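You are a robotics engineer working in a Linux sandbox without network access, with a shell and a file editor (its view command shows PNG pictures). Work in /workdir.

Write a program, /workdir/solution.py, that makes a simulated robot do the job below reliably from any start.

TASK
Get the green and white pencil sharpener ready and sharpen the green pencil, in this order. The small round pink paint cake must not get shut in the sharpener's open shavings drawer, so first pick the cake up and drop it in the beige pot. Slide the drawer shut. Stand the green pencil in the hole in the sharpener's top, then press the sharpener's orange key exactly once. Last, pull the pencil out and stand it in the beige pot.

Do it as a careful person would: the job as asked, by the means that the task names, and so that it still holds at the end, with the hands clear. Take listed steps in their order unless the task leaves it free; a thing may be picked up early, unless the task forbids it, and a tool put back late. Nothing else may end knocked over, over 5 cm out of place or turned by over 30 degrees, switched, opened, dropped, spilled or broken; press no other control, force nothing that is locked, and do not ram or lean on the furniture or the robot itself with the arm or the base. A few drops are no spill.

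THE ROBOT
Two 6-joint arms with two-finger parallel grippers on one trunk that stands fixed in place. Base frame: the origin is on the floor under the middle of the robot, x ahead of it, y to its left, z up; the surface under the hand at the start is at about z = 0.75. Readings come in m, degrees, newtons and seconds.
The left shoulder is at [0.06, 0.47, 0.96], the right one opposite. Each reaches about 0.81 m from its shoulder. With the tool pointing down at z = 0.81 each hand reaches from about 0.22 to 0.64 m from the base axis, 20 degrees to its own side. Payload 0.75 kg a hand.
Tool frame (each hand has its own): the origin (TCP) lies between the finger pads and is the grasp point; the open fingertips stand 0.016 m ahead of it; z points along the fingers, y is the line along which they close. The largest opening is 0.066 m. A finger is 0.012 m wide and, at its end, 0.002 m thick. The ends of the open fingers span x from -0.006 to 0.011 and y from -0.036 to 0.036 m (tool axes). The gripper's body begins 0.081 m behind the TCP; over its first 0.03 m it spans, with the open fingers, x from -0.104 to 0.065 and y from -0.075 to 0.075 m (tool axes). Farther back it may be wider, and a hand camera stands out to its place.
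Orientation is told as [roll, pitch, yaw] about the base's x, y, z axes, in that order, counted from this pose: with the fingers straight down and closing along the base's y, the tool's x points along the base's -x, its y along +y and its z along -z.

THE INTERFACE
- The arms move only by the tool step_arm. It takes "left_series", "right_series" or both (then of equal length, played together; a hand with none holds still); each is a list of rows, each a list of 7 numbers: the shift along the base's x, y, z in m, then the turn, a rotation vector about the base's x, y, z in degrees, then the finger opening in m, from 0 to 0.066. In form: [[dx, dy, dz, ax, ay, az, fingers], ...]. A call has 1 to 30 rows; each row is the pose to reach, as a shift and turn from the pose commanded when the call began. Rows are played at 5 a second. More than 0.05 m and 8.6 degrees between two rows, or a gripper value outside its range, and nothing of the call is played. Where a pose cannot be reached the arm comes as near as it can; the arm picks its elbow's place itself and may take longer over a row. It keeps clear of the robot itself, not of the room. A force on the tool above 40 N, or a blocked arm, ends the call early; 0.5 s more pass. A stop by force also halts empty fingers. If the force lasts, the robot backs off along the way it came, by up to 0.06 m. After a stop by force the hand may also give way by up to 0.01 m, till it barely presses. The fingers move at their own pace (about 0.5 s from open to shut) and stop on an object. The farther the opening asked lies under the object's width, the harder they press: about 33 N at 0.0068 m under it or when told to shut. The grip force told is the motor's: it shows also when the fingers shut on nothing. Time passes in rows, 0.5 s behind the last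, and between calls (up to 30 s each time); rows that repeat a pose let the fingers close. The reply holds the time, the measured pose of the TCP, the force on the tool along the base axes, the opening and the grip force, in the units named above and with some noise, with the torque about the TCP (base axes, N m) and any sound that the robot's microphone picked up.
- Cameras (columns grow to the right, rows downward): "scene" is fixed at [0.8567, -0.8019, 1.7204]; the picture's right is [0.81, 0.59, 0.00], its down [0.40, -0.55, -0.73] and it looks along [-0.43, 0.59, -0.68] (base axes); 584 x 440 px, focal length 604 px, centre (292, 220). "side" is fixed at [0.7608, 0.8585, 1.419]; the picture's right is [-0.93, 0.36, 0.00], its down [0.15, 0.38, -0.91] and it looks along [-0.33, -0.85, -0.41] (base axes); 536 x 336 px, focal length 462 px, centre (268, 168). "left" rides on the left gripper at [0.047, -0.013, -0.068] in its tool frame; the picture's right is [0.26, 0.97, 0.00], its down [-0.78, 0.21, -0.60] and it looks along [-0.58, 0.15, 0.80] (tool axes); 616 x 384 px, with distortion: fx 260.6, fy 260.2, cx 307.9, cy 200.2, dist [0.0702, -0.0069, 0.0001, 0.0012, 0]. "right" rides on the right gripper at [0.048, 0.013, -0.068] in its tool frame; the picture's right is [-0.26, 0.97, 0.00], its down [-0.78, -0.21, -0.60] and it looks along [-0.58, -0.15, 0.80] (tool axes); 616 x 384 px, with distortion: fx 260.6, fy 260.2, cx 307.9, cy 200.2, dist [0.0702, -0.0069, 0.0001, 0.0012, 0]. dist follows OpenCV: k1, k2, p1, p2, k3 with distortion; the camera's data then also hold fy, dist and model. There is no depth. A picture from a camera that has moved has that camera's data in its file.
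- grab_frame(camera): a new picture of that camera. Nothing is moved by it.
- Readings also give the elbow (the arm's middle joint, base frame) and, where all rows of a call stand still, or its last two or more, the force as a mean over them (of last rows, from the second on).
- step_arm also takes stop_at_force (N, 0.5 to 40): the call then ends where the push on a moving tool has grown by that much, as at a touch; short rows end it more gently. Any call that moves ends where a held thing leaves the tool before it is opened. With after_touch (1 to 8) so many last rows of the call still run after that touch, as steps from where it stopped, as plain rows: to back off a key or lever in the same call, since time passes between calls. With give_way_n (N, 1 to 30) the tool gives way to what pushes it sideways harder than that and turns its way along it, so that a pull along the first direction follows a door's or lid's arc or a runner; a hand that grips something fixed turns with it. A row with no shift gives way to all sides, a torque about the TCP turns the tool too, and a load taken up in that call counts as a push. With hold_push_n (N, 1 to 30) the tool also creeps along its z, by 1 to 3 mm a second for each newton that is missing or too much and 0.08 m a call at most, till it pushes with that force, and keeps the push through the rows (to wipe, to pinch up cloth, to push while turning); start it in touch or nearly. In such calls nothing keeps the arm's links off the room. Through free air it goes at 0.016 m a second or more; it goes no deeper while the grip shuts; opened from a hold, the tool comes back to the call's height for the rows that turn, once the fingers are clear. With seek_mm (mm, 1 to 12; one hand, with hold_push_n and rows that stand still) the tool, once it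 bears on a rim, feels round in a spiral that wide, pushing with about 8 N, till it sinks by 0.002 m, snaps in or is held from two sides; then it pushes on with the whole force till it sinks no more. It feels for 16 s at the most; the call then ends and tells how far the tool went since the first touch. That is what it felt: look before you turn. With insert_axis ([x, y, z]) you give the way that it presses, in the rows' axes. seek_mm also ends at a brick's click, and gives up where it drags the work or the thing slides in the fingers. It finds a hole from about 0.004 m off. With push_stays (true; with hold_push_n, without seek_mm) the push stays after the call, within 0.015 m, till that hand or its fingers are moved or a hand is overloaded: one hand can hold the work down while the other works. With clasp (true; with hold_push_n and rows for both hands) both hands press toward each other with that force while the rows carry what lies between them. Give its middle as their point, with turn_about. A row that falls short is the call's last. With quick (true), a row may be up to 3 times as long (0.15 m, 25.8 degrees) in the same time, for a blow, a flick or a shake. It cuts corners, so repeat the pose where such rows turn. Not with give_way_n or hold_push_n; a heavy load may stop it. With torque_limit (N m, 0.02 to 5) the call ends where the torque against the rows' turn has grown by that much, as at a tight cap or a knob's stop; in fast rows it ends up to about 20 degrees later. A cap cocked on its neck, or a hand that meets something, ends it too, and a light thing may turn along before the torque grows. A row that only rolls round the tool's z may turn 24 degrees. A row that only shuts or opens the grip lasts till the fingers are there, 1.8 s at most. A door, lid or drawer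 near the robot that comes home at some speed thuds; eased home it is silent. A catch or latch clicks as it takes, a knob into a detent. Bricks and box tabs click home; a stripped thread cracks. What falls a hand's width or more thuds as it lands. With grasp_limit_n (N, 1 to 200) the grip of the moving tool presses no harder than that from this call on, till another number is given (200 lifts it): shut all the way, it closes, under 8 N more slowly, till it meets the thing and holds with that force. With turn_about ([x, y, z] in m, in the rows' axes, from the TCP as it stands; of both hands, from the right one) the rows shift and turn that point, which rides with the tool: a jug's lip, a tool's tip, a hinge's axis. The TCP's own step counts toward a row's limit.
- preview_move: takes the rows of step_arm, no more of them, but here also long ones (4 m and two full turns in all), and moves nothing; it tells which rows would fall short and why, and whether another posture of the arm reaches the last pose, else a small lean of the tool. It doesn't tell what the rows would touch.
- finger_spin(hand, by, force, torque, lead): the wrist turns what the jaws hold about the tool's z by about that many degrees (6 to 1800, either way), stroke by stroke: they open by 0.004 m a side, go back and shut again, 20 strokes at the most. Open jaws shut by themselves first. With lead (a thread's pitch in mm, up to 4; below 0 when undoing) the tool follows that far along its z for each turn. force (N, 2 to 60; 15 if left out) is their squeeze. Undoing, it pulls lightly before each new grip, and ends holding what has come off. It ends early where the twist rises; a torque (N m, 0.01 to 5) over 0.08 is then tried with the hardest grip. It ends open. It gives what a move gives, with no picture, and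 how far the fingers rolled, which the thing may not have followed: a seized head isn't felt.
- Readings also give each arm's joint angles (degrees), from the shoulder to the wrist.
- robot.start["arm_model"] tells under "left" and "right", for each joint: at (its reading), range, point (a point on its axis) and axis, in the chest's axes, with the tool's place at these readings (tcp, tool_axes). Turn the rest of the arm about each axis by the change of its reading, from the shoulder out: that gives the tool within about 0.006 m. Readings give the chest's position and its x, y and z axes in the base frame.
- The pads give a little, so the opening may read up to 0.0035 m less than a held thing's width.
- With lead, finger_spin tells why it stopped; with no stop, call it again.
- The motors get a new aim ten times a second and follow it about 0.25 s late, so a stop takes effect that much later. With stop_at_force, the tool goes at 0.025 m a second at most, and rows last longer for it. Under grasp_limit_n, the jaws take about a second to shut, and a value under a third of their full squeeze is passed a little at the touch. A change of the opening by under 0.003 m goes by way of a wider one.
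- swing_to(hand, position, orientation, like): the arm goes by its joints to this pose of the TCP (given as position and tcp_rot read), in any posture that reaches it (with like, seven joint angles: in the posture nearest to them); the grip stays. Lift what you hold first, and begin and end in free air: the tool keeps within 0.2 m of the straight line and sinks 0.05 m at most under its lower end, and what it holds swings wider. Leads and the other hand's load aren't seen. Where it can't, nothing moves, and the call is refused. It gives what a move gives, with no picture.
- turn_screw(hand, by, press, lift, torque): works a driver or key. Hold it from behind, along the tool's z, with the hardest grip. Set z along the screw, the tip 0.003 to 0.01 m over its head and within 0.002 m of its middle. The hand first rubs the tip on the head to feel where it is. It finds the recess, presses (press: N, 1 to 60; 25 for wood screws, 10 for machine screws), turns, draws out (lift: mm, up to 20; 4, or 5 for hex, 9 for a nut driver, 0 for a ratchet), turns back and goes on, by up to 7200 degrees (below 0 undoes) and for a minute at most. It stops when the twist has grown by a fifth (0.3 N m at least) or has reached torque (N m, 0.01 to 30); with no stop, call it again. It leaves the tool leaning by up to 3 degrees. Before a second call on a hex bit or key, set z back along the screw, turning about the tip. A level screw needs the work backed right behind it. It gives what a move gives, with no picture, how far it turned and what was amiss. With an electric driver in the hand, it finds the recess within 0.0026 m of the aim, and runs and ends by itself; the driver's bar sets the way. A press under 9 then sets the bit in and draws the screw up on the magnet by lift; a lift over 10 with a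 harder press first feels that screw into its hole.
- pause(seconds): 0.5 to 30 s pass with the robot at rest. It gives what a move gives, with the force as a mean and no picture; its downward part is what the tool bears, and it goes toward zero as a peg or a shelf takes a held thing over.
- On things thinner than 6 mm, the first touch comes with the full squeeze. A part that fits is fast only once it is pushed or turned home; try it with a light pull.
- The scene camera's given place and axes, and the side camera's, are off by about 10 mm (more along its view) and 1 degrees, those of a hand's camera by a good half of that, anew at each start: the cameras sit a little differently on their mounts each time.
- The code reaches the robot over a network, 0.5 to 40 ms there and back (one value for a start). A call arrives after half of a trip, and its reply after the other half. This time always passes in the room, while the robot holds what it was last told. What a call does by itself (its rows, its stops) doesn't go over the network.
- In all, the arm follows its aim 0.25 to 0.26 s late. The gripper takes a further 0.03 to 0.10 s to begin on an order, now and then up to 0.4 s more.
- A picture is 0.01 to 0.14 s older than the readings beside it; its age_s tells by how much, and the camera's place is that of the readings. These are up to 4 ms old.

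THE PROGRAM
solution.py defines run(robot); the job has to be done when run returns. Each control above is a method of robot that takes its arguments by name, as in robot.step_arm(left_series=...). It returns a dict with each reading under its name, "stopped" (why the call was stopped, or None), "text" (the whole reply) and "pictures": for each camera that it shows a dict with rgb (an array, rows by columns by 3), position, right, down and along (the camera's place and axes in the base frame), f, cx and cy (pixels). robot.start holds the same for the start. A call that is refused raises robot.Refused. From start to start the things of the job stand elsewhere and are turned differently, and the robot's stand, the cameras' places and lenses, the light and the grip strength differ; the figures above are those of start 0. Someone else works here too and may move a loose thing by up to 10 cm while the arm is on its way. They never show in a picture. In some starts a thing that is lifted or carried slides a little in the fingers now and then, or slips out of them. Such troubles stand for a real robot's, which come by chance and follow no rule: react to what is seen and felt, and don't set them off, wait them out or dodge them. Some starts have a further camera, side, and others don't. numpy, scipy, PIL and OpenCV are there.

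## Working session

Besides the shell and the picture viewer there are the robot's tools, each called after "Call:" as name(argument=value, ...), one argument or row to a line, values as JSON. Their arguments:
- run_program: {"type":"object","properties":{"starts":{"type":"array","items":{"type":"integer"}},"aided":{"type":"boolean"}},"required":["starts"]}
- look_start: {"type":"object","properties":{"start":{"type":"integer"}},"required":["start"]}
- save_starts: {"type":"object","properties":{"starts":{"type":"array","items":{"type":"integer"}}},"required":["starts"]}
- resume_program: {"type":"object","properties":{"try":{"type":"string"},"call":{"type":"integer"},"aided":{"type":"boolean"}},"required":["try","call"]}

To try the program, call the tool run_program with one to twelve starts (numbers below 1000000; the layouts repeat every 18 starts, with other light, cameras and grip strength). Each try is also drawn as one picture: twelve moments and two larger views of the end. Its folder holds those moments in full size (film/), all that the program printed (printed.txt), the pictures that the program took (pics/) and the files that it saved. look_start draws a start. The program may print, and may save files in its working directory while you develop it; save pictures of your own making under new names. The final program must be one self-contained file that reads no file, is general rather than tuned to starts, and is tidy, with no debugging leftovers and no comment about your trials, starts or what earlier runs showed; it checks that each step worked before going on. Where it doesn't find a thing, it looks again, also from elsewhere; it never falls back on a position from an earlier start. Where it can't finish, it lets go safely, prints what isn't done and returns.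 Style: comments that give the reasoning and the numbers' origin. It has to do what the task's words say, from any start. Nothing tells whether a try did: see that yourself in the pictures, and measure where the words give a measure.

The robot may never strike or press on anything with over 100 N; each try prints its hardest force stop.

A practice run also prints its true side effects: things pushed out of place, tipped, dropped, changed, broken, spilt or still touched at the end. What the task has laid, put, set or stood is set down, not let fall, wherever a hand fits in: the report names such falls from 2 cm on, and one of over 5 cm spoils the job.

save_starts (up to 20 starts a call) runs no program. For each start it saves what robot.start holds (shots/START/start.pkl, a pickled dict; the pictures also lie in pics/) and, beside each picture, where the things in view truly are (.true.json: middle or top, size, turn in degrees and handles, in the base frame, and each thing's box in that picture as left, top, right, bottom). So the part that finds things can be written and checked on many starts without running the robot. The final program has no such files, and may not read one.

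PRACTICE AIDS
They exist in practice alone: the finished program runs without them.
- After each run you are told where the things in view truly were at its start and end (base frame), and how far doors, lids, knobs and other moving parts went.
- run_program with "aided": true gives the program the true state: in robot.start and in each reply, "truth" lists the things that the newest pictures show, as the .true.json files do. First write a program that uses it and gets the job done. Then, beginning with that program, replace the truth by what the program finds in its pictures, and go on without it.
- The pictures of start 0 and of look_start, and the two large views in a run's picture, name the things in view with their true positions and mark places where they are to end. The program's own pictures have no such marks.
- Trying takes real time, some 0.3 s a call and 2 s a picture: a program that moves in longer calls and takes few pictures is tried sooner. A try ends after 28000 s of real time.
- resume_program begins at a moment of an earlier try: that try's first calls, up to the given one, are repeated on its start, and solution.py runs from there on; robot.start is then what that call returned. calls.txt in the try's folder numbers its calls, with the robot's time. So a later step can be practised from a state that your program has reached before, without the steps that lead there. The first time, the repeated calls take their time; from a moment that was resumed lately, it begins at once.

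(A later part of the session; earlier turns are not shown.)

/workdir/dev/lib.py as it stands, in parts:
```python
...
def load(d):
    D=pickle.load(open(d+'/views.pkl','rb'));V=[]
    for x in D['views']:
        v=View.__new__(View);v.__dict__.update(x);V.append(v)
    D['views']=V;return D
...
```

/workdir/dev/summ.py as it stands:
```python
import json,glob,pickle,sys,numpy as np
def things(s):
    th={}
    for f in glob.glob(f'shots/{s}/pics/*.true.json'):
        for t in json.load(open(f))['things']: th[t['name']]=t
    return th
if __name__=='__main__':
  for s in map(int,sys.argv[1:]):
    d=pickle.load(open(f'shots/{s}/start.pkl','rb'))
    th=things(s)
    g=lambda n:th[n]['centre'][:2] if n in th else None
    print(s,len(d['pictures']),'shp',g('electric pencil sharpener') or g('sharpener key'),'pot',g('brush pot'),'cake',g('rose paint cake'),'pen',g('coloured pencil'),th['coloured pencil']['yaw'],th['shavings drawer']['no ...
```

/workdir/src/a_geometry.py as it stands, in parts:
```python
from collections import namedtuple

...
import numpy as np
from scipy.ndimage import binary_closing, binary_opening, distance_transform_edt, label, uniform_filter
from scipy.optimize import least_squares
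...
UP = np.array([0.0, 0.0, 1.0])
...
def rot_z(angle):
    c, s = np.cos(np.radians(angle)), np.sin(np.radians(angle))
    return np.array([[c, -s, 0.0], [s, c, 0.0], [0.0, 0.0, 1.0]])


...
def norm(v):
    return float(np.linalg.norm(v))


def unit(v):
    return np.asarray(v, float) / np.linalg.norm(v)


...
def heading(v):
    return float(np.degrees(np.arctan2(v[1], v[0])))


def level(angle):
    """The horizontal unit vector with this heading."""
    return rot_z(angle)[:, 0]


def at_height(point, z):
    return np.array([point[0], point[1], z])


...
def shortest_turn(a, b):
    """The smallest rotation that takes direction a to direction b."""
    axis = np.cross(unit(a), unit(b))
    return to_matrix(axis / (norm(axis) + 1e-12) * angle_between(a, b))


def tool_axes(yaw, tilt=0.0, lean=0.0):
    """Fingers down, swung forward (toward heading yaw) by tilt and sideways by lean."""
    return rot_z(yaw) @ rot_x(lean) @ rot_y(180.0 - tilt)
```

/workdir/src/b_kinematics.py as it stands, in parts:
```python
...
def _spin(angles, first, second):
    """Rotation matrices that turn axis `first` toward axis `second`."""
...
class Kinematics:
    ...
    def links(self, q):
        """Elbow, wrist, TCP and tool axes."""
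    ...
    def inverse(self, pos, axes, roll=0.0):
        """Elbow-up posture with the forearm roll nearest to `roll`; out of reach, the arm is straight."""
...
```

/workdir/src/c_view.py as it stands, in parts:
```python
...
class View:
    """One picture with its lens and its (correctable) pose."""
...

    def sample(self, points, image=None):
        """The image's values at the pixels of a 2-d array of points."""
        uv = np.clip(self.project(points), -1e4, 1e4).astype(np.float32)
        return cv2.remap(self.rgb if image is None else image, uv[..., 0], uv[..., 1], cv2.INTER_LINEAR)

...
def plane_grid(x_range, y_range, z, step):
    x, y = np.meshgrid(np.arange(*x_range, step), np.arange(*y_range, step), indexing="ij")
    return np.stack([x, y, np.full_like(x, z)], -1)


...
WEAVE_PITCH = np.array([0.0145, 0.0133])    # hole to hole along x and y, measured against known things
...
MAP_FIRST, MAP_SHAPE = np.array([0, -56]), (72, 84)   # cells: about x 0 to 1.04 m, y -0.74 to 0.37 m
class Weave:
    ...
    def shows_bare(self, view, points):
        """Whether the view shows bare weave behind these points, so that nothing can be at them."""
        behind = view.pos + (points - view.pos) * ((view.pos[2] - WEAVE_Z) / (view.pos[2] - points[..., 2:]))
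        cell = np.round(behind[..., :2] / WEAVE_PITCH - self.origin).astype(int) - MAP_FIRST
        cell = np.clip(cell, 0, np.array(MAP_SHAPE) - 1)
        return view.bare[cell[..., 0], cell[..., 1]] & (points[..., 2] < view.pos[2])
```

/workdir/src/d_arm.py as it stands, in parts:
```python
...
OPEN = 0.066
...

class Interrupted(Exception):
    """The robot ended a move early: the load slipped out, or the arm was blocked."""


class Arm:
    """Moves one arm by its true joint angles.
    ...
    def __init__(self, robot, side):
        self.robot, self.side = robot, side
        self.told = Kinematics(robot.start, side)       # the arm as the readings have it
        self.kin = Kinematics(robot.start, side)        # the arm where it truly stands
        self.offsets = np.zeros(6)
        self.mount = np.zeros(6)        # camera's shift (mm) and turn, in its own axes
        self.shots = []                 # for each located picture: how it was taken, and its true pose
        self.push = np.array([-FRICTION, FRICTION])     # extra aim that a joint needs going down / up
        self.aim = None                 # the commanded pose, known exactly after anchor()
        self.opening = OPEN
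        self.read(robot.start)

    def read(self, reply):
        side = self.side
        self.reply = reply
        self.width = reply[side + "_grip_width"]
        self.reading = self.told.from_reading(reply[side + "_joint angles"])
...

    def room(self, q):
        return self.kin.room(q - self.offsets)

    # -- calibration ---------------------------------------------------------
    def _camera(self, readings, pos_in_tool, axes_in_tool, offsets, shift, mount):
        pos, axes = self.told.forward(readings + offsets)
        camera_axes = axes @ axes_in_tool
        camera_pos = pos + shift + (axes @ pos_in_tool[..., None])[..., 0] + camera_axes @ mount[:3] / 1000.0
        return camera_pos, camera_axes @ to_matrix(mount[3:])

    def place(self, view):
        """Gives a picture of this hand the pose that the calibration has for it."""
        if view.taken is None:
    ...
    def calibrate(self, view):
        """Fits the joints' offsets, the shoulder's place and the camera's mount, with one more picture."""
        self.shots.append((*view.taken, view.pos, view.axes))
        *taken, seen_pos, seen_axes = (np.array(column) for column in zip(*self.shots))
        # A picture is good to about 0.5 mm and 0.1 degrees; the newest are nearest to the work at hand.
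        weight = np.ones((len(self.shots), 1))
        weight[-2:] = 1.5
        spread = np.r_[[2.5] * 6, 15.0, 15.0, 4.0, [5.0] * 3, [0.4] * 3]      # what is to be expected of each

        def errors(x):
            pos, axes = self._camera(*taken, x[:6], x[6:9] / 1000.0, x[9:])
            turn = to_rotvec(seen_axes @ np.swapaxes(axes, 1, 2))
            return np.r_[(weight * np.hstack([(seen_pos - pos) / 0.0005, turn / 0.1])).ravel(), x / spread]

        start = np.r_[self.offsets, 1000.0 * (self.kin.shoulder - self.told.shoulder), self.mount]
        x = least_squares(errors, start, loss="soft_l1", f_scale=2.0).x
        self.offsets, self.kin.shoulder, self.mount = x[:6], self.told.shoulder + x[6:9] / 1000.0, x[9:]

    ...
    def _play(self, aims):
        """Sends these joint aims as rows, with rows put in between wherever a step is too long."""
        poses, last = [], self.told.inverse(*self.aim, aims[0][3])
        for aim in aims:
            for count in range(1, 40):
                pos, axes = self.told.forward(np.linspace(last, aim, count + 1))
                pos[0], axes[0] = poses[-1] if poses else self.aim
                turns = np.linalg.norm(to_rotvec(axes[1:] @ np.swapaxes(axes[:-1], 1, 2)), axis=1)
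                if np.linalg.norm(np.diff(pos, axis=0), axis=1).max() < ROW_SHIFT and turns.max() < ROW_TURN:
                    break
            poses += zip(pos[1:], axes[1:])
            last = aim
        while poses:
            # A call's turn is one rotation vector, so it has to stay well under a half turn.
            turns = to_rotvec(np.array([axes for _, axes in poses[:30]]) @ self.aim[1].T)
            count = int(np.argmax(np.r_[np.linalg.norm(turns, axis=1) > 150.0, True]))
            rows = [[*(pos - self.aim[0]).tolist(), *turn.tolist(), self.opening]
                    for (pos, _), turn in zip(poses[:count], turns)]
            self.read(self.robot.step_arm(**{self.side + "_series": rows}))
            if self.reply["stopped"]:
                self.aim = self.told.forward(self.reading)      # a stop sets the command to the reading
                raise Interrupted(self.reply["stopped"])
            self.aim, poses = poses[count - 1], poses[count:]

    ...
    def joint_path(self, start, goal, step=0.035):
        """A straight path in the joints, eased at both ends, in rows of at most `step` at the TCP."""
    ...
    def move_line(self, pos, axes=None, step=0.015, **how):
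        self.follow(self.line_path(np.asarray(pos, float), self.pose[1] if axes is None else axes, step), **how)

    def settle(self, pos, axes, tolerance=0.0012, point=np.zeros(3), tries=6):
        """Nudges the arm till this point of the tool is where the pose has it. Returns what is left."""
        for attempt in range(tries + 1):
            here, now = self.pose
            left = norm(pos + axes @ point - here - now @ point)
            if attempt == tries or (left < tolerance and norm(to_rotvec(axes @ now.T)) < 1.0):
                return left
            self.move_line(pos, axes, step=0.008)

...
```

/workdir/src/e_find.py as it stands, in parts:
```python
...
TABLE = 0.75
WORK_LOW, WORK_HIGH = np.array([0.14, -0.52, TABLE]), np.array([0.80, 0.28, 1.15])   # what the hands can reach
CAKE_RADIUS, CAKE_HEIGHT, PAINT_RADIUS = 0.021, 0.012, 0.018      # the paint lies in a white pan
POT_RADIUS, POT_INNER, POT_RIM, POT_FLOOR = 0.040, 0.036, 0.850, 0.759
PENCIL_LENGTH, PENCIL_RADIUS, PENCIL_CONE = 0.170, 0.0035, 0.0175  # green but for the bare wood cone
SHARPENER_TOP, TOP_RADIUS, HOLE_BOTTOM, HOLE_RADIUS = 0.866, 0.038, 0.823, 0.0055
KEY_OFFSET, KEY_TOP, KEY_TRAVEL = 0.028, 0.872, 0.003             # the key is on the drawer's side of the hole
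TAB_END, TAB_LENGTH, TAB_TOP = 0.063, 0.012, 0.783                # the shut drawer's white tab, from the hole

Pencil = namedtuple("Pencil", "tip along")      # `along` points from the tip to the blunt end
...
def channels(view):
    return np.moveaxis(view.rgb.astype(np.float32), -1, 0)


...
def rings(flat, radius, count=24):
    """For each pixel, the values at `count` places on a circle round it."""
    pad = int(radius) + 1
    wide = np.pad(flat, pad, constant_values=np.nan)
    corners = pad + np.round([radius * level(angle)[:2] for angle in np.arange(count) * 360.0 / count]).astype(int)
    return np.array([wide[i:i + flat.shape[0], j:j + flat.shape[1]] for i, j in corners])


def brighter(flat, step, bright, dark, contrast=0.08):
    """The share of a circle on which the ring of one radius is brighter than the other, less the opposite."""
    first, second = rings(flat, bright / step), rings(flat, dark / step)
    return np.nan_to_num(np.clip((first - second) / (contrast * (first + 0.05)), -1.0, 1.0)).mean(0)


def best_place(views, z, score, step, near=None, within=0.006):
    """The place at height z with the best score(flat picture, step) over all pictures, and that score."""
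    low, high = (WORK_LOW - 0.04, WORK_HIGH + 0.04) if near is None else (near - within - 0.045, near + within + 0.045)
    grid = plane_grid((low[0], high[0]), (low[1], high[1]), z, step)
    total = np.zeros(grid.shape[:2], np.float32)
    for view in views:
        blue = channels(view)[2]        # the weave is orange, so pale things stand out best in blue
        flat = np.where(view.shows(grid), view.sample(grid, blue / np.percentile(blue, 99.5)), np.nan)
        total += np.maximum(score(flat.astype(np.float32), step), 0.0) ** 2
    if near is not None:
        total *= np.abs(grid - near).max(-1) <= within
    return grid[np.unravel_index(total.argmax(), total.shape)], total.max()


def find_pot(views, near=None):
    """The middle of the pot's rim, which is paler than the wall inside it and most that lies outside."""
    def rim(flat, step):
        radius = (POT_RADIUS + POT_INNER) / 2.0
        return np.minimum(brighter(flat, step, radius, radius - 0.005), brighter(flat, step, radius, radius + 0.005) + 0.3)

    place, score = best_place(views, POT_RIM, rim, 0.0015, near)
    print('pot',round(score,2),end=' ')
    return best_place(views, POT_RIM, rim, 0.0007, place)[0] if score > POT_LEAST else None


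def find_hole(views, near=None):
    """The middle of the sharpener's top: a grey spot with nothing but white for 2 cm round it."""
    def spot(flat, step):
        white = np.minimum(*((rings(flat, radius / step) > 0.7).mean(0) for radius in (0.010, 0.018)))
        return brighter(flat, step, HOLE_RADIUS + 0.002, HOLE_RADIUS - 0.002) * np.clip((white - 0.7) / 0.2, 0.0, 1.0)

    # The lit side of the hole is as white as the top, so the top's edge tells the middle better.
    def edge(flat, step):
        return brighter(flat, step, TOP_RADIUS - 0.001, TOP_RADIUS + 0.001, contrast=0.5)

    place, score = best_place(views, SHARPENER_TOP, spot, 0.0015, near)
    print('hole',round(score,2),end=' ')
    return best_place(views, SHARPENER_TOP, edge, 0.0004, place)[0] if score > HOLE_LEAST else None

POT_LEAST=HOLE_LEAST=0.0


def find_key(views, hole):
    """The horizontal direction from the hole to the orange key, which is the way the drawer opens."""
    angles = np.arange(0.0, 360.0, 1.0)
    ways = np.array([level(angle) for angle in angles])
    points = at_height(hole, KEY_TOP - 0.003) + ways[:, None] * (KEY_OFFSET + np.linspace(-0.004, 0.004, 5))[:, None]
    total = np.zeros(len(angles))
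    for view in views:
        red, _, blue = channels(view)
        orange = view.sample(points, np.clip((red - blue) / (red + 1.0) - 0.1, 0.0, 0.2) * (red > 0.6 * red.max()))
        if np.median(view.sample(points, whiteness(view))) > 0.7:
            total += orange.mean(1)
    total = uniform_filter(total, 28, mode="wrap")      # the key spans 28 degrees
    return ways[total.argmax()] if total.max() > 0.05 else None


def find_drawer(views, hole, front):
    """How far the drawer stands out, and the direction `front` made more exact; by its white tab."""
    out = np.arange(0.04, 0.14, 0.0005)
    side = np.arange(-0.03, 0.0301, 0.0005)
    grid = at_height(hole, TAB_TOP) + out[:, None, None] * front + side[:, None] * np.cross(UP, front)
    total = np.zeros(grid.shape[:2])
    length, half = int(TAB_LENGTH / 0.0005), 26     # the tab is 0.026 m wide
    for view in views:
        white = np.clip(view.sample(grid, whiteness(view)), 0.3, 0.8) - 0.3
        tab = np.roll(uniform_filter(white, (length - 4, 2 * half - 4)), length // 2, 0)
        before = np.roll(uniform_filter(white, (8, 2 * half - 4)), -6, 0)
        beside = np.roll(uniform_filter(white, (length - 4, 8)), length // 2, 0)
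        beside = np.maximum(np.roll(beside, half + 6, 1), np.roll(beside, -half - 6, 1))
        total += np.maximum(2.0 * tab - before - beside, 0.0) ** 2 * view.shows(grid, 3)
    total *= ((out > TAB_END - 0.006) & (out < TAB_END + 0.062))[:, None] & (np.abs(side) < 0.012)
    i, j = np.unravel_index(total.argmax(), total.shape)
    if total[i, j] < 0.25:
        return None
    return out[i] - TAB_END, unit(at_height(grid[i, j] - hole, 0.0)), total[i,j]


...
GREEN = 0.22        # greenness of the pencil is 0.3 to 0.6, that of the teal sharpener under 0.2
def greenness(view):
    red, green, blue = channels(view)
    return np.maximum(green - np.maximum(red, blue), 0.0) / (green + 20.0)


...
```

View /workdir/dev/m1.png

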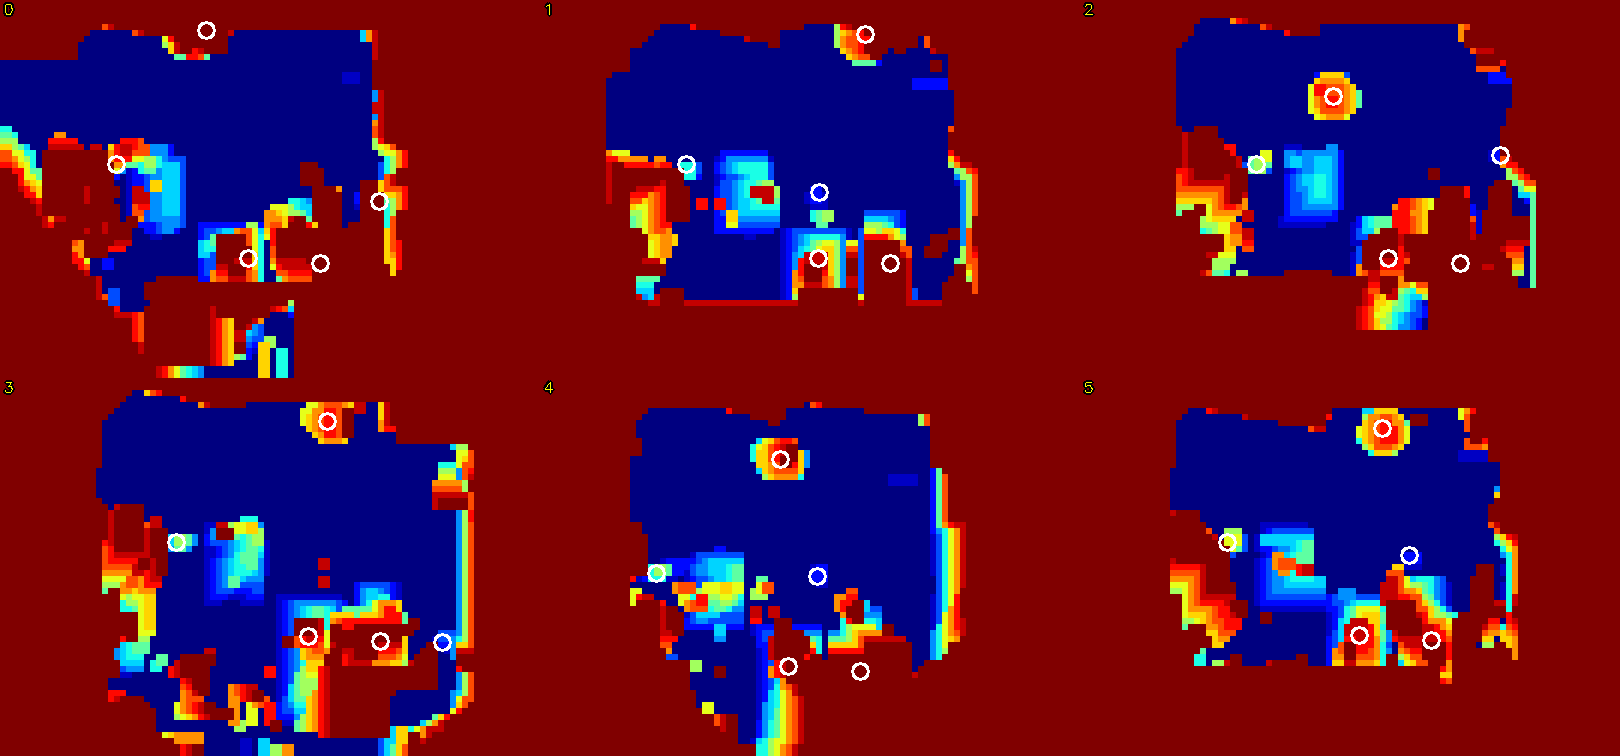

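```bash
cd /workdir; python3 - <<'E'
s=open('/workdir/src/e_find.py').read()
a=s.index("def best_place(");b=s.index("def find_key")
s=s[:a]+'''def best_place(views, z, score, step, near=None, within=0.006):
    """The place at height z where score(flat picture, step) is best over all pictures, and that sum."""
    low, high = (WORK_LOW - 0.04, WORK_HIGH + 0.04) if near is None else (near - within - 0.045, near + within + 0.045)
    grid = plane_grid((low[0], high[0]), (low[1], high[1]), z, step)
    total = np.zeros(grid.shape[:2], np.float32)
    for view in views:
        blue = channels(view)[2]        # the weave is orange, so pale things stand out best in blue
        flat = view.sample(grid, blue / np.percentile(blue, 99.5), outside=np.nan)
        seen = np.isfinite(flat)
        if seen.any():
            part = find_objects(seen.astype(np.uint8))[0]
            total[part] += np.maximum(score(flat[part], step), 0.0)
    if near is not None:
        total *= np.abs(grid - near).max(-1) <= within
    return grid[np.unravel_index(total.argmax(), total.shape)], total.max()


def find_pot(views):
    """The middle of the pot's rim, which is paler than the wall inside it and than most outside it."""
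    def rim(flat, step, contrast=0.08):
        radius = (POT_RADIUS + POT_INNER) / 2.0
        return np.minimum(brighter(flat, step, radius, radius - 0.005, contrast),
                          brighter(flat, step, radius, radius + 0.005, contrast) + 0.3)

    # By chance the weave scores up to 0.7; the whole rim scores 1.
    place, score = best_place(views, POT_RIM, lambda flat, step: rim(flat, step) - 0.65, 0.0015)
    return best_place(views, POT_RIM, lambda flat, step: rim(flat, step, 0.3), 0.0007, place)[0] if score > 0.12 else None


def find_hole(views, near=None):
    """The middle of the sharpener's top: a grey spot with nothing but white for 2 cm round it."""
    def spot(flat, step):
        white = np.minimum(*((rings(flat, radius / step) > 0.7).mean(0) for radius in (0.010, 0.018)))
        grey = brighter(flat, step, HOLE_RADIUS + 0.002, HOLE_RADIUS - 0.002)
        return grey * np.clip((white - 0.6) / 0.2, 0.0, 1.0) - 0.4

    # The lit side of the hole is as white as the top, so the top's edge tells the middle better.
    def edge(flat, step):
        return np.maximum(brighter(flat, step, TOP_RADIUS - 0.001, TOP_RADIUS + 0.001, 0.5), 0.0) ** 2

    place, score = best_place(views, SHARPENER_TOP, spot, 0.0015, near, 0.012)
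    return best_place(views, SHARPENER_TOP, edge, 0.0004, place)[0] if score > 0.25 else None


'''+s[b:]
s=s.replace("unit(at_height(grid[i, j] - hole, 0.0)), total[i,j]","unit(at_height(grid[i, j] - hole, 0.0))").replace("TAB_END, TAB_LENGTH, TAB_TOP = 0.063","TAB_END, TAB_LENGTH, TAB_TOP = 0.067")
s=s.replace("(out > TAB_END - 0.006)","(out > TAB_END - 0.008)")
s+='''

def pencil_is_at(view, pencil, grip):
    """Whether a close picture shows the pencil still lying on its line, and green round the grip point."""
    green = greenness(view)
    pixels = np.argwhere(green > 1.3 * GREEN)[::5, ::-1]
    round_grip = view.sample((grip + np.linspace(-0.015, 0.015, 13)[:, None] * pencil.along)[None], green)
    if len(pixels) == 0 or (round_grip > GREEN).mean() < 0.5:
        return False
    # For each green ray: how far it misses the pencil's line, and where along the pencil.
    rays, offset = view.rays(pixels), view.pos - pencil.tip
    normal = np.cross(rays, pencil.along)
    miss = np.abs(normal @ offset) / np.linalg.norm(normal, axis=1)
    station = (np.cross(rays, offset) * normal).sum(1) / (normal ** 2).sum(1)
    on_pencil = (miss < 0.0055) & (station > PENCIL_CONE - 0.008) & (station < PENCIL_LENGTH + 0.008)
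    return on_pencil.sum() > 0.93 * (miss < 0.02).sum()
'''
open('/workdir/src/e_find.py','w').write(s)
s=open('/workdir/src/c_view.py').read()
s=s.replace('''    def sample(self, points, image=None):''','''    def sample(self, points, image, outside=0.0):''').replace("cv2.remap(self.rgb if image is None else image, uv[..., 0], uv[..., 1], cv2.INTER_LINEAR)","cv2.remap(image, uv[..., 0], uv[..., 1], cv2.INTER_LINEAR, borderValue=outside)")
open('/workdir/src/c_view.py','w').write(s)
s=open('/workdir/src/a_geometry.py').read()
s=s.replace("from scipy.ndimage import binary_closing, binary_opening, distance_transform_edt, label, uniform_filter","from scipy.ndimage import (binary_closing, binary_opening, distance_transform_edt, find_objects, label,\n                           uniform_filter)")
open('/workdir/src/a_geometry.py','w').write(s)

s=open('/workdir/src/d_arm.py').read()
s=s.replace('''

class Interrupted(Exception):
    """The robot ended a move early: the load slipped out, or the arm was blocked."""
''','''
# The hand as balls (x, y, z, radius) in the tool frame, measured in the other hand's camera.
# A finger's y counts outward from its pad. The radii hold some millimetres for the arm's errors.
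FINGER_BALLS = np.array([(x * side, y, z, radius) for x, y, z, radius in (
    (0.004, 0.001, 0.014, 0.002), (0.006, 0.004, 0.002, 0.005), (0.011, 0.009, -0.018, 0.011),
    (0.017, 0.014, -0.043, 0.017), (0.010, 0.015, -0.065, 0.022)) for side in (1, -1)])
BODY_BALLS = np.array([(-0.004, y, -0.087, 0.030) for y in (-0.06, -0.03, 0.0, 0.03, 0.06)]       # finger rail
                      + [(0.053, y, -0.083, 0.020) for y in (-0.014, 0.014)]                      # small camera
                      + [(-0.095, 0.0, -0.118, 0.038), (-0.05, 0.0, -0.125, 0.028)]               # box on its back
                      + [(-0.008, 0.0, -0.125, 0.038), (0.0, 0.0, -0.16, 0.045)])                 # motors
TIP_BALLS = 8       # the first so many balls of both fingers may come down to the table
TIP_AHEAD, TIP_HALF_WIDTH = 0.016, 0.006


class Setback(Exception):
    """Something did not go as planned; the step is begun anew from what is seen."""
''')
s=s.replace("raise Interrupted(","raise Setback(")
s=s.replace("        self.opening = OPEN\n","        self.opening = OPEN\n        self.load = np.zeros((0, 4))    # balls of what the hand holds\n")
s=s.replace('''    def room(self, q):
        return self.kin.room(q - self.offsets)
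''','''    def room(self, q):
        return self.kin.room(q - self.offsets)

    def balls(self, q, opening, loaded=True):
        """Centres and radii of balls that cover the arm in these postures."""
        fingers = (FINGER_BALLS + [0.0, opening / 2.0, 0.0, 0.0])[:, None] * [[1, 1, 1, 1], [1, -1, 1, 1]]
        hand = np.vstack([fingers.reshape(-1, 4), BODY_BALLS, self.load[:None if loaded else 0]])
        elbow, wrist, pos, axes = self.kin.links(q)
        forearm = elbow[..., None, :] + np.linspace(0.0, 1.0, 6)[:, None] * (wrist - elbow)[..., None, :]
        centres = np.concatenate([pos[..., None, :] + hand[:, :3] @ np.swapaxes(axes, -1, -2), forearm], -2)
        return centres, np.r_[hand[:, 3], [0.05] * 6]
''')
s=s.replace("spread = np.r_[[2.5] * 6, 15.0, 15.0, 4.0,","spread = np.r_[[2.5] * 6, 20.0, 20.0, 4.0,")
s=s.replace("    def settle(self, pos, axes, tolerance=0.0012, point=np.zeros(3), tries=6):","    def settle(self, pos, axes, tolerance=0.0012, point=np.zeros(3), tries=6, **how):").replace("self.move_line(pos, axes, step=0.008)","self.move_line(pos, axes, step=0.008, **how)")
open('/workdir/src/d_arm.py','w').write(s)
E
cat > src/f_room.py <<'E'


# ----------------------------------------------------------------------------
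# What the arms have to keep clear of
# ----------------------------------------------------------------------------
SLAB_AHEAD, SLAB_TOP = 0.125, 0.84      # the plate that carries the arms ends this far ahead of the shoulders
CLUTTER_LOW, CLUTTER_SHAPE, VOXEL = np.array([0.25, -0.7, TABLE + 0.01]), (60, 100, 15), 0.01

Sharpener = namedtuple("Sharpener", "hole front drawer")    # `drawer`: how far it stands out along `front`


def rectangle_distance(x, y, x_range, half_width):
    """Signed distance in the plane from a rectangle that is symmetric in y."""
    dx, dy = np.maximum(x_range[0] - x, x - x_range[1]), np.abs(y) - half_width
    return np.hypot(np.maximum(dx, 0.0), np.maximum(dy, 0.0)) + np.minimum(np.maximum(dx, dy), 0.0)


class Room:
    """The things of the job as exact shapes, and all else as far as the pictures outline it."""

    def __init__(self):
        self.slab = 0.06 + SLAB_AHEAD
        self.cake = self.pot = self.sharpener = self.pencil = None
        self.voxels = CLUTTER_LOW + VOXEL * np.moveaxis(np.indices(CLUTTER_SHAPE), 0, -1)
        self.empty = np.zeros(CLUTTER_SHAPE, bool)
        self.table_end = -np.inf
        self.to_clutter = None

    def _uprights(self, points):
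        """For each upright shape: its name, the points' distances from its outline, and its top."""
        def round_distance(centre):
            return np.linalg.norm((points - centre)[..., :2], axis=-1)

        yield "slab", points[..., 0] - self.slab, SLAB_TOP
        if self.cake is not None:
            yield "cake", round_distance(self.cake) - CAKE_RADIUS, self.cake[2]
        if self.pot is not None:
            yield "pot", np.abs(round_distance(self.pot) - POT_RADIUS + 0.002) - 0.002, POT_RIM
        if self.sharpener is not None:
            hole, front, drawer = self.sharpener
            x, y = (points - hole) @ front, (points - hole) @ np.cross(UP, front)
            yield "body", rectangle_distance(x, y, (-0.05, 0.05), 0.042), 0.825
            yield "top", round_distance(hole) - TOP_RADIUS, SHARPENER_TOP
            yield "key", round_distance(hole + KEY_OFFSET * front) - 0.007, KEY_TOP
            yield "drawer", np.abs(rectangle_distance(x, y, (0.0, 0.053 + drawer), 0.034)) - 0.001, 0.793
            yield "tab", rectangle_distance(x - drawer, y, (TAB_END - TAB_LENGTH, TAB_END), 0.014), TAB_TOP

    def gap(self, centres, radii, skip=()):
        """The least room that a set of balls has, leaving out the things named in `skip`."""
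        z = centres[..., 2]
        distance = z - TABLE
        distance[..., :TIP_BALLS] += 0.02
        for name, beside, top in self._uprights(centres):
            if name not in skip:
                distance = np.minimum(distance, np.hypot(np.maximum(beside, 0.0), np.maximum(z - top, 0.0)))
        if self.pencil is not None and "pencil" not in skip:
            tip, along = self.pencil
            nearest = tip + np.clip((centres - tip) @ along, 0.0, PENCIL_LENGTH)[..., None] * along
            distance = np.minimum(distance, np.linalg.norm(centres - nearest, axis=-1) - PENCIL_RADIUS)
        return (distance - radii).min(-1)

    def carve(self, weave, view):
        """Space through which a picture shows bare weave is empty."""
        self.empty |= weave.shows_bare(view, self.voxels)
        columns = np.nonzero(view.bare.any(0))[0] + MAP_FIRST[1] + weave.origin[1]
        self.table_end = max(self.table_end, columns.max() * WEAVE_PITCH[1] - 0.02)
        self.to_clutter = None

    def clutter(self, centres, radii):
        """How deep, in voxels, a set of balls reaches into space that was not seen to be empty."""
        if self.to_clutter is None:
            doubtful = ~self.empty & (self.voxels[..., 1] < self.table_end)
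            for name, beside, _ in self._uprights(self.voxels[:, :, :1]):
                doubtful &= beside > (POT_INNER if name in ("pot", "drawer") else 0.015)
            doubtful = np.pad(binary_opening(doubtful, np.ones((2, 2, 1))), 6)
            self.to_clutter = distance_transform_edt(~doubtful) * VOXEL + (not doubtful.any())
        index = np.round((centres - CLUTTER_LOW) / VOXEL).astype(int) + 6
        index = np.clip(index, 0, np.array(self.to_clutter.shape) - 1)
        return np.maximum(radii + VOXEL - self.to_clutter[tuple(np.moveaxis(index, -1, 0))], 0.0).sum(-1) / VOXEL
E
cat > src/g_plan.py <<'E'


# ----------------------------------------------------------------------------
# Choosing poses and routes
# ----------------------------------------------------------------------------
MIRROR = {"right": np.ones(6), "left": np.array([-1, 1, 1, -1, 1, -1])}
PARKED = np.array([12.0, -21.0, 104.0, 0.0, 97.0, 12.0])     # the right hand high up beside the work
BACK_OFF = 0.06         # the last stretch to a thing is straight, and begins this far from it

Choice = namedtuple("Choice", "cost arm pos axes")


def cheapest(choices):
    best = min(choices, key=lambda choice: choice.cost, default=None)
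    return best if best is not None and np.isfinite(best.cost) else None


def best_of(arm, pos, axes, cost):
    k = int(np.argmin(cost))
    return Choice(cost[k], arm, pos[k], axes[k])


def yaws_and_tilts(tilts, rolls=(0.0,)):
    """Tool axes for all headings with these tilts and rolls, and the tilt of each."""
    options = [(yaw, tilt, roll) for yaw in range(-180, 180, 10) for tilt in tilts for roll in rolls]
    return (np.array([tool_axes(yaw, tilt) @ rot_z(roll) for yaw, tilt, roll in options]),
            np.array(options)[:, 1])


def tip_corner(axes, width, way):
    """In the tool frame, the corner of the fingertips that leads when they go this way."""
    lead = np.clip((way @ axes) / 0.05, -1.0, 1.0)      # an edge square to the way leads with its middle
    return lead * [TIP_HALF_WIDTH, width / 2.0 + 0.002, 0.0] + [0.0, 0.0, TIP_AHEAD]


def down_to(pos, axes, width, floor):
    """These poses raised or lowered till the fingertips are at the height `floor`."""
    pos = pos.copy()
    pos[..., 2] = floor - (axes[..., 2, :] * tip_corner(axes, width, -UP)).sum(-1)
    return pos


def poses_holding(held, target, spins):
    """The tool's poses that put a pencil `held` in the tool frame at `target`, spun about itself."""
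    def frame(along, side):
        side = unit(side - along * (side @ along))
        return np.column_stack([along, side, np.cross(along, side)])

    level_side = np.cross(UP + [1e-4, 0.0, 0.0], target.along)
    axes = frame(target.along, level_side) @ _spin(spins, 1, 2) @ frame(held.along, np.array([0.0, 1.0, 0.0])).T
    return target.tip - axes @ held.tip, axes


class Planner:
    """Rates many poses at once by the room that they leave to joint limits and to things."""

    def __init__(self, arms, room):
        self.arms, self.room = arms, room

    def other(self, arm):
        return self.arms["left" if arm.side == "right" else "right"]

    def gap_to_other(self, arm, centres, radii):
        other = self.other(arm)
        their, their_radii = other.balls(other.q, other.width)
        distance = np.linalg.norm(centres[..., None, :] - their, axis=-1)
        return (distance - their_radii - radii[:, None]).min((-1, -2))

    def rate(self, arm, axes, *stops, skip=()):
        """The cost of going straight through stops (positions, opening); infinite if it cannot be done."""
        postures = np.array([arm.kin.inverse(pos, axes) for pos, _ in stops])
        # With a straight wrist the forearm would have to spin; so would it between two unlike postures.
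        room = np.minimum(arm.room(postures), np.abs(postures[..., 4]) - 13.0).min(0)
        able = (room > 2.0) & (np.ptp(postures, axis=0).max(-1) < 40.0)
        cost = np.where(able, 2.0 * np.maximum(1.0 - room / 12.0, 0.0) ** 2, np.inf)
        for q, (_, opening) in zip(postures, stops) if able.any() else ():
            balls = arm.balls(q[able], opening, loaded=False)
            gap = self.room.gap(*balls, skip)
            cost[able] += np.where(gap > 0.0, 3.0 * np.maximum(1.0 - gap / 0.01, 0.0) ** 2, np.inf)
            cost[able] += 0.15 * self.room.clutter(*balls)
        return cost

    def route(self, arm, goal):
        """A path to this posture; it rises as far as needed by swinging the arm up at the shoulder."""
        def raised(q, degrees):
            return q - [0.0, degrees, 0.0, 0.0, 0.0, 0.0]

        lifts = (0.0, 8.0, 16.0, 28.0)
        options = [[raised(arm.q, a), raised(goal, b)] for a in lifts for b in lifts]
        options += [[raised(arm.q, a), PARKED * MIRROR[arm.side], raised(goal, b)] for a in lifts for b in lifts]
        best, lowest = None, np.inf
        for waypoints in options:
            stops = [arm.q, *waypoints, goal]
            path = np.vstack([arm.q] + [arm.joint_path(a, b) for a, b in zip(stops, stops[1:]) if (a != b).any()])
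            balls = arm.balls(path, arm.width)
            gap = np.minimum(self.room.gap(*balls), self.gap_to_other(arm, *balls) - 0.005)
            if gap.min() < min(gap[0], gap[-1], 0.005) - 0.002 or arm.room(path).min() < min(arm.room(arm.q), 0.0):
                continue
            cost = (0.1 + (np.maximum(0.03 - gap, 0.0) / 0.01) ** 2 + 0.3 * self.room.clutter(*balls)).sum()
            if cost < lowest:
                best, lowest = path, cost
        if best is None:
            raise Setback("no free route for the %s arm" % arm.side)
        return best

    # -- places to look from ---------------------------------------------------
    def viewpoint(self, arm, target, elevations, unlike=(), both=False):
        """A pose from which the camera sees the target, from another side than the cameras `unlike`.

        With `both`, the other arm stays where it is and must be neither touched nor in the way.
        """
        camera, camera_axes = arm.camera_in_tool
        sight = unit([-0.3, 0.0, 1.0])      # in the tool frame: just clear of the fingertips
        options = np.array([(azimuth, elevation, spin, distance) for azimuth in range(0, 360, 15)
                            for elevation in elevations for spin in range(0, 360, 45) for distance in (0.22, 0.3)])
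        axes = (_spin(options[:, 0], 0, 1) @ _spin(90.0 + options[:, 1], 2, 0) @ _spin(options[:, 2], 0, 1)
                @ shortest_turn(sight, UP))
        rays = axes @ sight
        eyes = target - rays * options[:, 3:]
        pos = eyes - axes @ camera
        # Better are poses that are near, that are quickly reached, and that show much of the weave.
        cost = self.rate(arm, axes, (pos - 0.015 * UP, OPEN)) + 3.0 * options[:, 3] + (axes @ camera_axes)[:, 2, 2]
        postures = arm.kin.inverse(pos, axes)
        cost += np.abs(postures - arm.q).max(1) / 300.0
        for eye in unlike:
            apart = np.abs(np.sin(np.radians(options[:, 0] - heading(target - eye))))
            cost += 3.0 * np.maximum(0.8 - apart, 0.0)
        able = np.isfinite(cost)
        if both and able.any():
            gap = self.gap_to_other(arm, *arm.balls(postures[able], OPEN))
            other = self.other(arm)
            centres, radii = other.balls(other.q, other.width, loaded=False)
            between = np.linspace(target, eyes[able], 12, axis=1)[:, :, None]
            free = (np.linalg.norm(between - centres, axis=-1) - radii).min((1, 2))
            cost[able] += np.where(gap > 0.02, 100.0 * np.maximum(0.025 - free, 0.0), np.inf)
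        return best_of(arm, pos, axes, cost)

    # -- the cake ----------------------------------------------------------------
    def cake_grasp(self, arm, opening):
        top = self.room.cake
        axes, tilt = yaws_and_tilts(np.arange(-30.0, 46.0, 7.5))
        pos = down_to(top - axes[:, :, 2] * 0.012, axes, 2.0 * CAKE_RADIUS, top[2] - CAKE_HEIGHT + 0.002)
        back = -axes[:, :, 2]
        cost = self.rate(arm, axes, (pos + BACK_OFF * back, OPEN), (pos + 0.02 * back, opening), (pos, opening),
                         skip=["cake"])
        return best_of(arm, pos, axes, cost + (tilt / 35.0) ** 2)

    def cake_release(self, arm, held, opening):
        """As low in the pot's mouth as the fingers fit. `held` is the cake's middle in the tool frame."""
        axes, tilt = yaws_and_tilts(np.arange(-30.0, 76.0, 15.0))
        choices = []
        for height in (-0.01, 0.0, 0.01, 0.025):
            pos = self.room.pot + height * UP - axes @ held
            cost = self.rate(arm, axes, (pos + BACK_OFF * UP, opening), (pos, opening), skip=["cake"])
            choices.append(best_of(arm, pos, axes, cost + (tilt / 50.0) ** 2 + 60.0 * height))
        return min(choices, key=lambda choice: choice.cost)

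    # -- the pencil --------------------------------------------------------------
    def pencil_put(self, arm, held, places):
        """The best way to bring the held pencil to one of the places (pencil, way in, cost)."""
        spins = np.arange(0.0, 360.0, 7.5)
        pos, axes = (np.concatenate(part) for part in zip(*(poses_holding(held, place[0], spins) for place in places)))
        way_in, extra = (np.repeat([place[k] for place in places], len(spins), axis=0) for k in (1, 2))
        cost = extra + self.rate(arm, axes, (pos - way_in, 0.01), (pos, PENCIL_OPENING),
                                 (pos - 0.7 * BACK_OFF * axes[:, :, 2], PENCIL_OPENING), skip=["pencil"])
        return best_of(arm, pos, axes, cost), places[int(np.argmin(cost)) // len(spins)]

    def pencil_grasp(self, places):
        """The grasp that is best for taking the pencil and for bringing it to one of the places."""
        pencil = self.room.pencil
        lying = pencil.along[2] < 0.35
        spins = np.add.outer([0.0, 180.0], np.arange(-21.0, 22.0, 7.0)).ravel() if lying else np.arange(0.0, 360.0, 7.5)
        options = []
        for arm, reach, pitch, flip in product(self.arms.values(), (0.1, 0.115, 0.13, 0.145),
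                                               np.arange(-40.0, 61.0, 10.0), (1.0, -1.0)):
            # The grip is `reach` from the tip; with a pitch above zero the fingers point toward the tip.
            along = -np.array([flip * np.cos(np.radians(pitch)), 0.0, np.sin(np.radians(pitch))])
            held = Pencil(np.array([0.0, 0.0, 0.013 if lying else 0.006]) - reach * along, along)
            pos, axes = poses_holding(held, pencil, spins)
            back = -axes[:, :, 2]
            cost = (pitch / 45.0) ** 2 + ((reach - 0.12) / 0.03) ** 2
            if lying:
                floor = (pencil.tip + reach * pencil.along)[2] - PENCIL_RADIUS
                pos = down_to(pos, axes, 2.0 * PENCIL_RADIUS, floor)
                # Leaning sideways lifts one fingertip over the pencil's middle.
                cost = cost + (axes[:, 2, 1] / 0.22) ** 2 + np.where(back[:, 2] > 0.65, 0.0, np.inf)
            out = pos + (0.02 * back if lying else pull_out(pencil))
            cost = cost + self.rate(arm, axes, (pos + BACK_OFF * back, OPEN), (pos, PENCIL_OPENING),
                                    (out, PENCIL_OPENING), skip=["pencil"])
            options.append((best_of(arm, pos, axes, cost), held))
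        best = None
        for grasp, held in sorted(options, key=lambda option: option[0].cost):
            if grasp.cost >= (np.inf if best is None else best.cost):
                break
            total = grasp._replace(cost=grasp.cost + self.pencil_put(grasp.arm, held, places)[0].cost)
            best = cheapest([total] if best is None else [best, total])
        return best

    # -- pushing with the shut fingers ---------------------------------------------
    def poke(self, start, end, skip):
        """The pose with the fingertips' leading corner at `start`, from which it can go on to `end`."""
        way = unit(end - start)
        axes, tilt = yaws_and_tilts(np.arange(0.0, 56.0, 5.0), rolls=(0.0, 90.0, -90.0))
        pos = start - (axes @ tip_corner(axes, 0.0, way)[..., None])[..., 0]
        # Fingers that point across the push would meet the thing with their flanks, not their tips.
        aslant = np.maximum(0.3 - axes[:, :, 2] @ way, 0.0) * 20.0
        return cheapest(best_of(arm, pos, axes, aslant + (tilt / 30.0) ** 2 + self.rate(
            arm, axes, (pos + 0.04 * UP - 0.02 * axes[:, :, 2], OPEN), (pos, 0.0), (pos + end - start, 0.0), skip=skip))
            for arm in self.arms.values())


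PENCIL_OPENING = 0.022


def pull_out(pencil):
    """The move that takes a standing pencil out of the hole or the pot."""
    return pencil.along * (SHARPENER_TOP + 0.02 - pencil.tip[2]) / pencil.along[2]
E
sed -i 's/^from collections import namedtuple$/from collections import namedtuple\nfrom itertools import product/' src/a_geometry.py
python3 - <<'E'
s=open('/workdir/src/d_arm.py').read()
s=s.replace('''        self.read(robot.start)

''','''        self.read(robot.start)
        first = View(robot.start["pictures"][side])
        self.place(first)
        self.camera_in_tool = first.taken[1:]

''',1)
open('/workdir/src/d_arm.py','w').write(s)
E
cat > dev/plan0.py <<'E'
exec(open('/workdir/dev/lib.py').read())
from summ import things
def setup(s):
    class RB:pass
    rb=RB();rb.start=pickle.load(open('shots/%d/start.pkl'%s,'rb'))
    arms={k:Arm(rb,k) for k in('left','right')};room=Room();P=Planner(arms,room);th=things(s);c=lambda n:np.array(th[n]['centre'])
    room.cake=c('rose paint cake')+[0,0,0.006];room.pot=c('brush pot')+[0,0,0.05]
    h=at_height(c('shavings drawer')+[0.074,0.002,0],0.866);room.sharpener=Sharpener(h,level(181),0.054)
    al=-level(th['coloured pencil']['yaw']);room.pencil=Pencil(c('coloured pencil')-0.085*al+[0,0,0.0005],al)
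    # stand-in for the carved clutter
    v=room.voxels-at_height(h,0);x,y,z=np.moveaxis(v,-1,0);room.table_end=1
    room.empty=~(((abs(y+0.12)<0.03)&(x>-0.04)&(z<0.9))|((abs(y+0.12)<0.07)&(x>-0.085)&(z<0.78))|((abs(y+0.34)<0.03)&(abs(x+0.164)<0.025)&(z<0.83))|((abs(y+0.245)<0.06)&(abs(x+0.13)<0.08)&(z<0.78)))
    for a in arms.values():a.reading=PARKED*MIRROR[a.side]
    return arms,room,P
def d(c):
    if c is None or not np.isfinite(c.cost):return 'NONE'
    z=c.axes[:,2];return '%s %.1f t%d h%d'%(c.arm.side[0],c.cost,np.degrees(np.arccos(-z[2])),heading(z))
def pot_places(room):
    return [(Pencil(at_height(room.pot,POT_FLOOR+0.002)-0.027*level(a),unit(level(a)*0.5+UP)),-0.125*unit(level(a)*0.5+UP),0.) for a in range(0,360,45)]
if __name__=='__main__':
  for s in range(18):
    arms,room,P=setup(s);t=time.time();o=[]
    for a in arms.values():o.append(d(P.cake_grasp(a,0.058))+' > '+d(P.cake_release(a,np.array([0,0,0.012]),0.052)))
    room.cake=None;h,f,_=room.sharpener;tab=at_height(h,0.779)+f*TAB_END
    o.append('dr '+d(P.poke(tab+f*0.066,tab-f*0.002,['tab'])));room.sharpener=Sharpener(h,f,0.)
    hole=[(Pencil(at_height(h,HOLE_BOTTOM),UP),-0.058*UP,0.)];g=P.pencil_grasp(hole);o.append('pen '+d(g))
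    if g:
        held=Pencil(g.axes.T@(room.pencil.tip-g.pos),g.axes.T@room.pencil.along);o.append('g%d ins '%(1e3*norm(held.tip))+d(P.pencil_put(g.arm,held,hole)[0])+' f%d'%np.sign(held.tip[0]))
    room.pencil=hole[0][0];k=at_height(h,KEY_TOP)+KEY_OFFSET*f;o.append('key '+d(P.poke(k+0.01*UP,k-0.002*UP,['key','top'])))
    o.append('out '+d(P.pencil_grasp(pot_places(room))))
    print(s,' | '.join(o),'%.0fs'%(time.time()-t))
E
python3 dev/plan0.py
```

```text
0 l 0.3 t15 h-40 > l 3.0 t60 h-59 | r 1.3 t37 h19 > r 0.4 t0 h10 | dr r 0.7 t20 h0 | pen r 0.0 t0 h106 | g115 ins r 0.0 t90 h0 f-1 | key r 1.4 t34 h59 | out r 0.1 t90 h-7 2s
1 l 0.4 t15 h-50 > NONE | r 1.6 t37 h0 > r 0.4 t0 h-90 | dr r 0.7 t20 h0 | pen r 0.0 t0 h-114 | g115 ins r 0.0 t90 h-7 f1 | key r 1.4 t34 h59 | out r 0.1 t90 h-7 2s
2 l 0.4 t22 h-49 > l 2.7 t60 h-90 | r 3.4 t29 h10 > r 0.4 t0 h-180 | dr r 0.7 t20 h0 | pen r 0.4 t12 h15 | g113 ins r 0.0 t100 h0 f-1 | key r 1.4 t34 h59 | out r 0.1 t90 h-7 2s
3 l 0.2 t15 h-59 > l 1.0 t29 h-59 | r 0.0 t0 h-180 > r 0.4 t0 h80 | dr r 0.7 t20 h0 | pen r 0.0 t0 h164 | g115 ins r 0.0 t90 h-7 f1 | key r 1.4 t34 h59 | out r 0.1 t90 h-7 2s
4 NONE > l 0.4 t0 h-59 | r 0.0 t0 h-180 > r 0.4 t0 h90 | dr r 1.2 t25 h20 | pen r 0.0 t0 h168 | g115 ins r 0.0 t90 h7 f1 | key r 1.4 t34 h59 | out l 0.1 t90 h-67 2s
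5 l 0.7 t29 h-50 > l 0.4 t0 h80 | r 0.0 t7 h0 > r 0.4 t0 h-80 | dr l 1.2 t25 h-20 | pen l 0.0 t0 h124 | g115 ins l 0.0 t90 h-75 f1 | key l 1.4 t34 h-59 | out l 0.1 t90 h-74 2s
6 l 0.0 t7 h-100 > l 3.2 t60 h-80 | r 0.0 t0 h-180 > r 0.4 t0 h50 | dr l 1.2 t25 h-20 | pen l 0.0 t0 h-124 | g115 ins l 0.0 t90 h-74 f1 | key l 1.4 t34 h-59 | out r 0.1 t90 h22 2s
7 l 2.1 t37 h-10 > l 1.0 t29 h-19 | r 0.2 t15 h20 > r 0.4 t0 h90 | dr l 1.2 t25 h-20 | pen l 0.0 t0 h161 | g115 ins l 0.0 t90 h-75 f-1 | key l 1.4 t34 h-59 | out l 0.1 t90 h-74 2s
8 l 0.0 t7 h-90 > l 1.0 t30 h-29 | r 0.0 t7 h0 > r 0.4 t0 h-150 | dr r 0.7 t20 h0 | pen r 0.0 t0 h95 | g115 ins r 0.0 t90 h0 f-1 | key r 1.4 t34 h59 | out r 0.1 t90 h-7 2s
9 l 0.0 t0 h-180 > l 1.5 t45 h-90 | r 0.9 t29 h59 > r 0.4 t0 h-50 | dr l 1.2 t25 h-20 | pen l 0.0 t0 h96 | g115 ins l 0.0 t90 h-75 f-1 | key l 1.4 t34 h-59 | out r 0.1 t90 h22 2s
10 l 0.4 t22 h-40 > l 0.4 t0 h-59 | NONE > r 0.4 t0 h130 | dr l 1.2 t25 h-20 | pen r 0.0 t0 h-175 | g115 ins r 0.0 t90 h22 f1 | key l 1.4 t34 h-59 | out l 0.1 t90 h-74 2s
11 l 0.7 t29 h-19 > l 1.5 t45 h-90 | r 0.0 t7 h49 > r 0.4 t0 h0 | dr l 1.2 t25 h-20 | pen l 0.0 t0 h116 | g115 ins l 0.0 t90 h-74 f1 | key l 1.4 t34 h-59 | out r 0.1 t90 h22 2s
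12 NONE > l 1.5 t45 h-70 | r 0.0 t0 h170 > r 0.4 t0 h-110 | dr r 1.3 t25 h39 | pen r 0.0 t0 h168 | g115 ins r 0.0 t90 h7 f1 | key r 1.4 t34 h40 | out r 0.1 t90 h7 2s
13 l 1.5 t37 h-19 > l 0.7 t15 h-20 | r 0.0 t7 h9 > r 0.4 t0 h-40 | dr r 1.3 t25 h39 | pen l 0.3 t10 h-33 | g113 ins l 0.0 t100 h-52 f1 | key r 1.4 t34 h59 | out l 0.1 t90 h-67 2s
14 l 1.6 t37 h-49 > l 0.7 t15 h-130 | r 0.0 t0 h-180 > r 0.4 t0 h20 | dr r 1.2 t25 h20 | pen l 0.0 t0 h-133 | g115 ins l 0.0 t90 h-60 f1 | key r 1.4 t34 h59 | out l 0.1 t90 h-67 2s
15 l 0.0 t0 h-180 > l 1.5 t45 h-59 | r 0.7 t29 h50 > r 0.4 t0 h29 | dr r 1.2 t25 h20 | pen r 0.0 t0 h-130 | g115 ins r 0.0 t90 h7 f1 | key r 1.4 t34 h59 | out r 0.1 t90 h7 2s
16 l 0.2 t15 h-50 > l 0.7 t14 h-90 | r 0.5 t22 h10 > r 0.4 t0 h80 | dr r 1.2 t25 h20 | pen r 0.0 t0 h167 | g115 ins r 0.0 t90 h7 f-1 | key r 1.4 t34 h59 | out l 0.1 t90 h-67 2s
17 l 0.0 t0 h-180 > l 1.5 t45 h-100 | r 1.7 t37 h40 > r 0.4 t0 h-29 | dr r 1.2 t25 h20 | pen l 0.1 t10 h-56 | g113 ins l 0.0 t100 h-52 f1 | key r 1.4 t34 h59 | out r 0.1 t90 h7 2s
```

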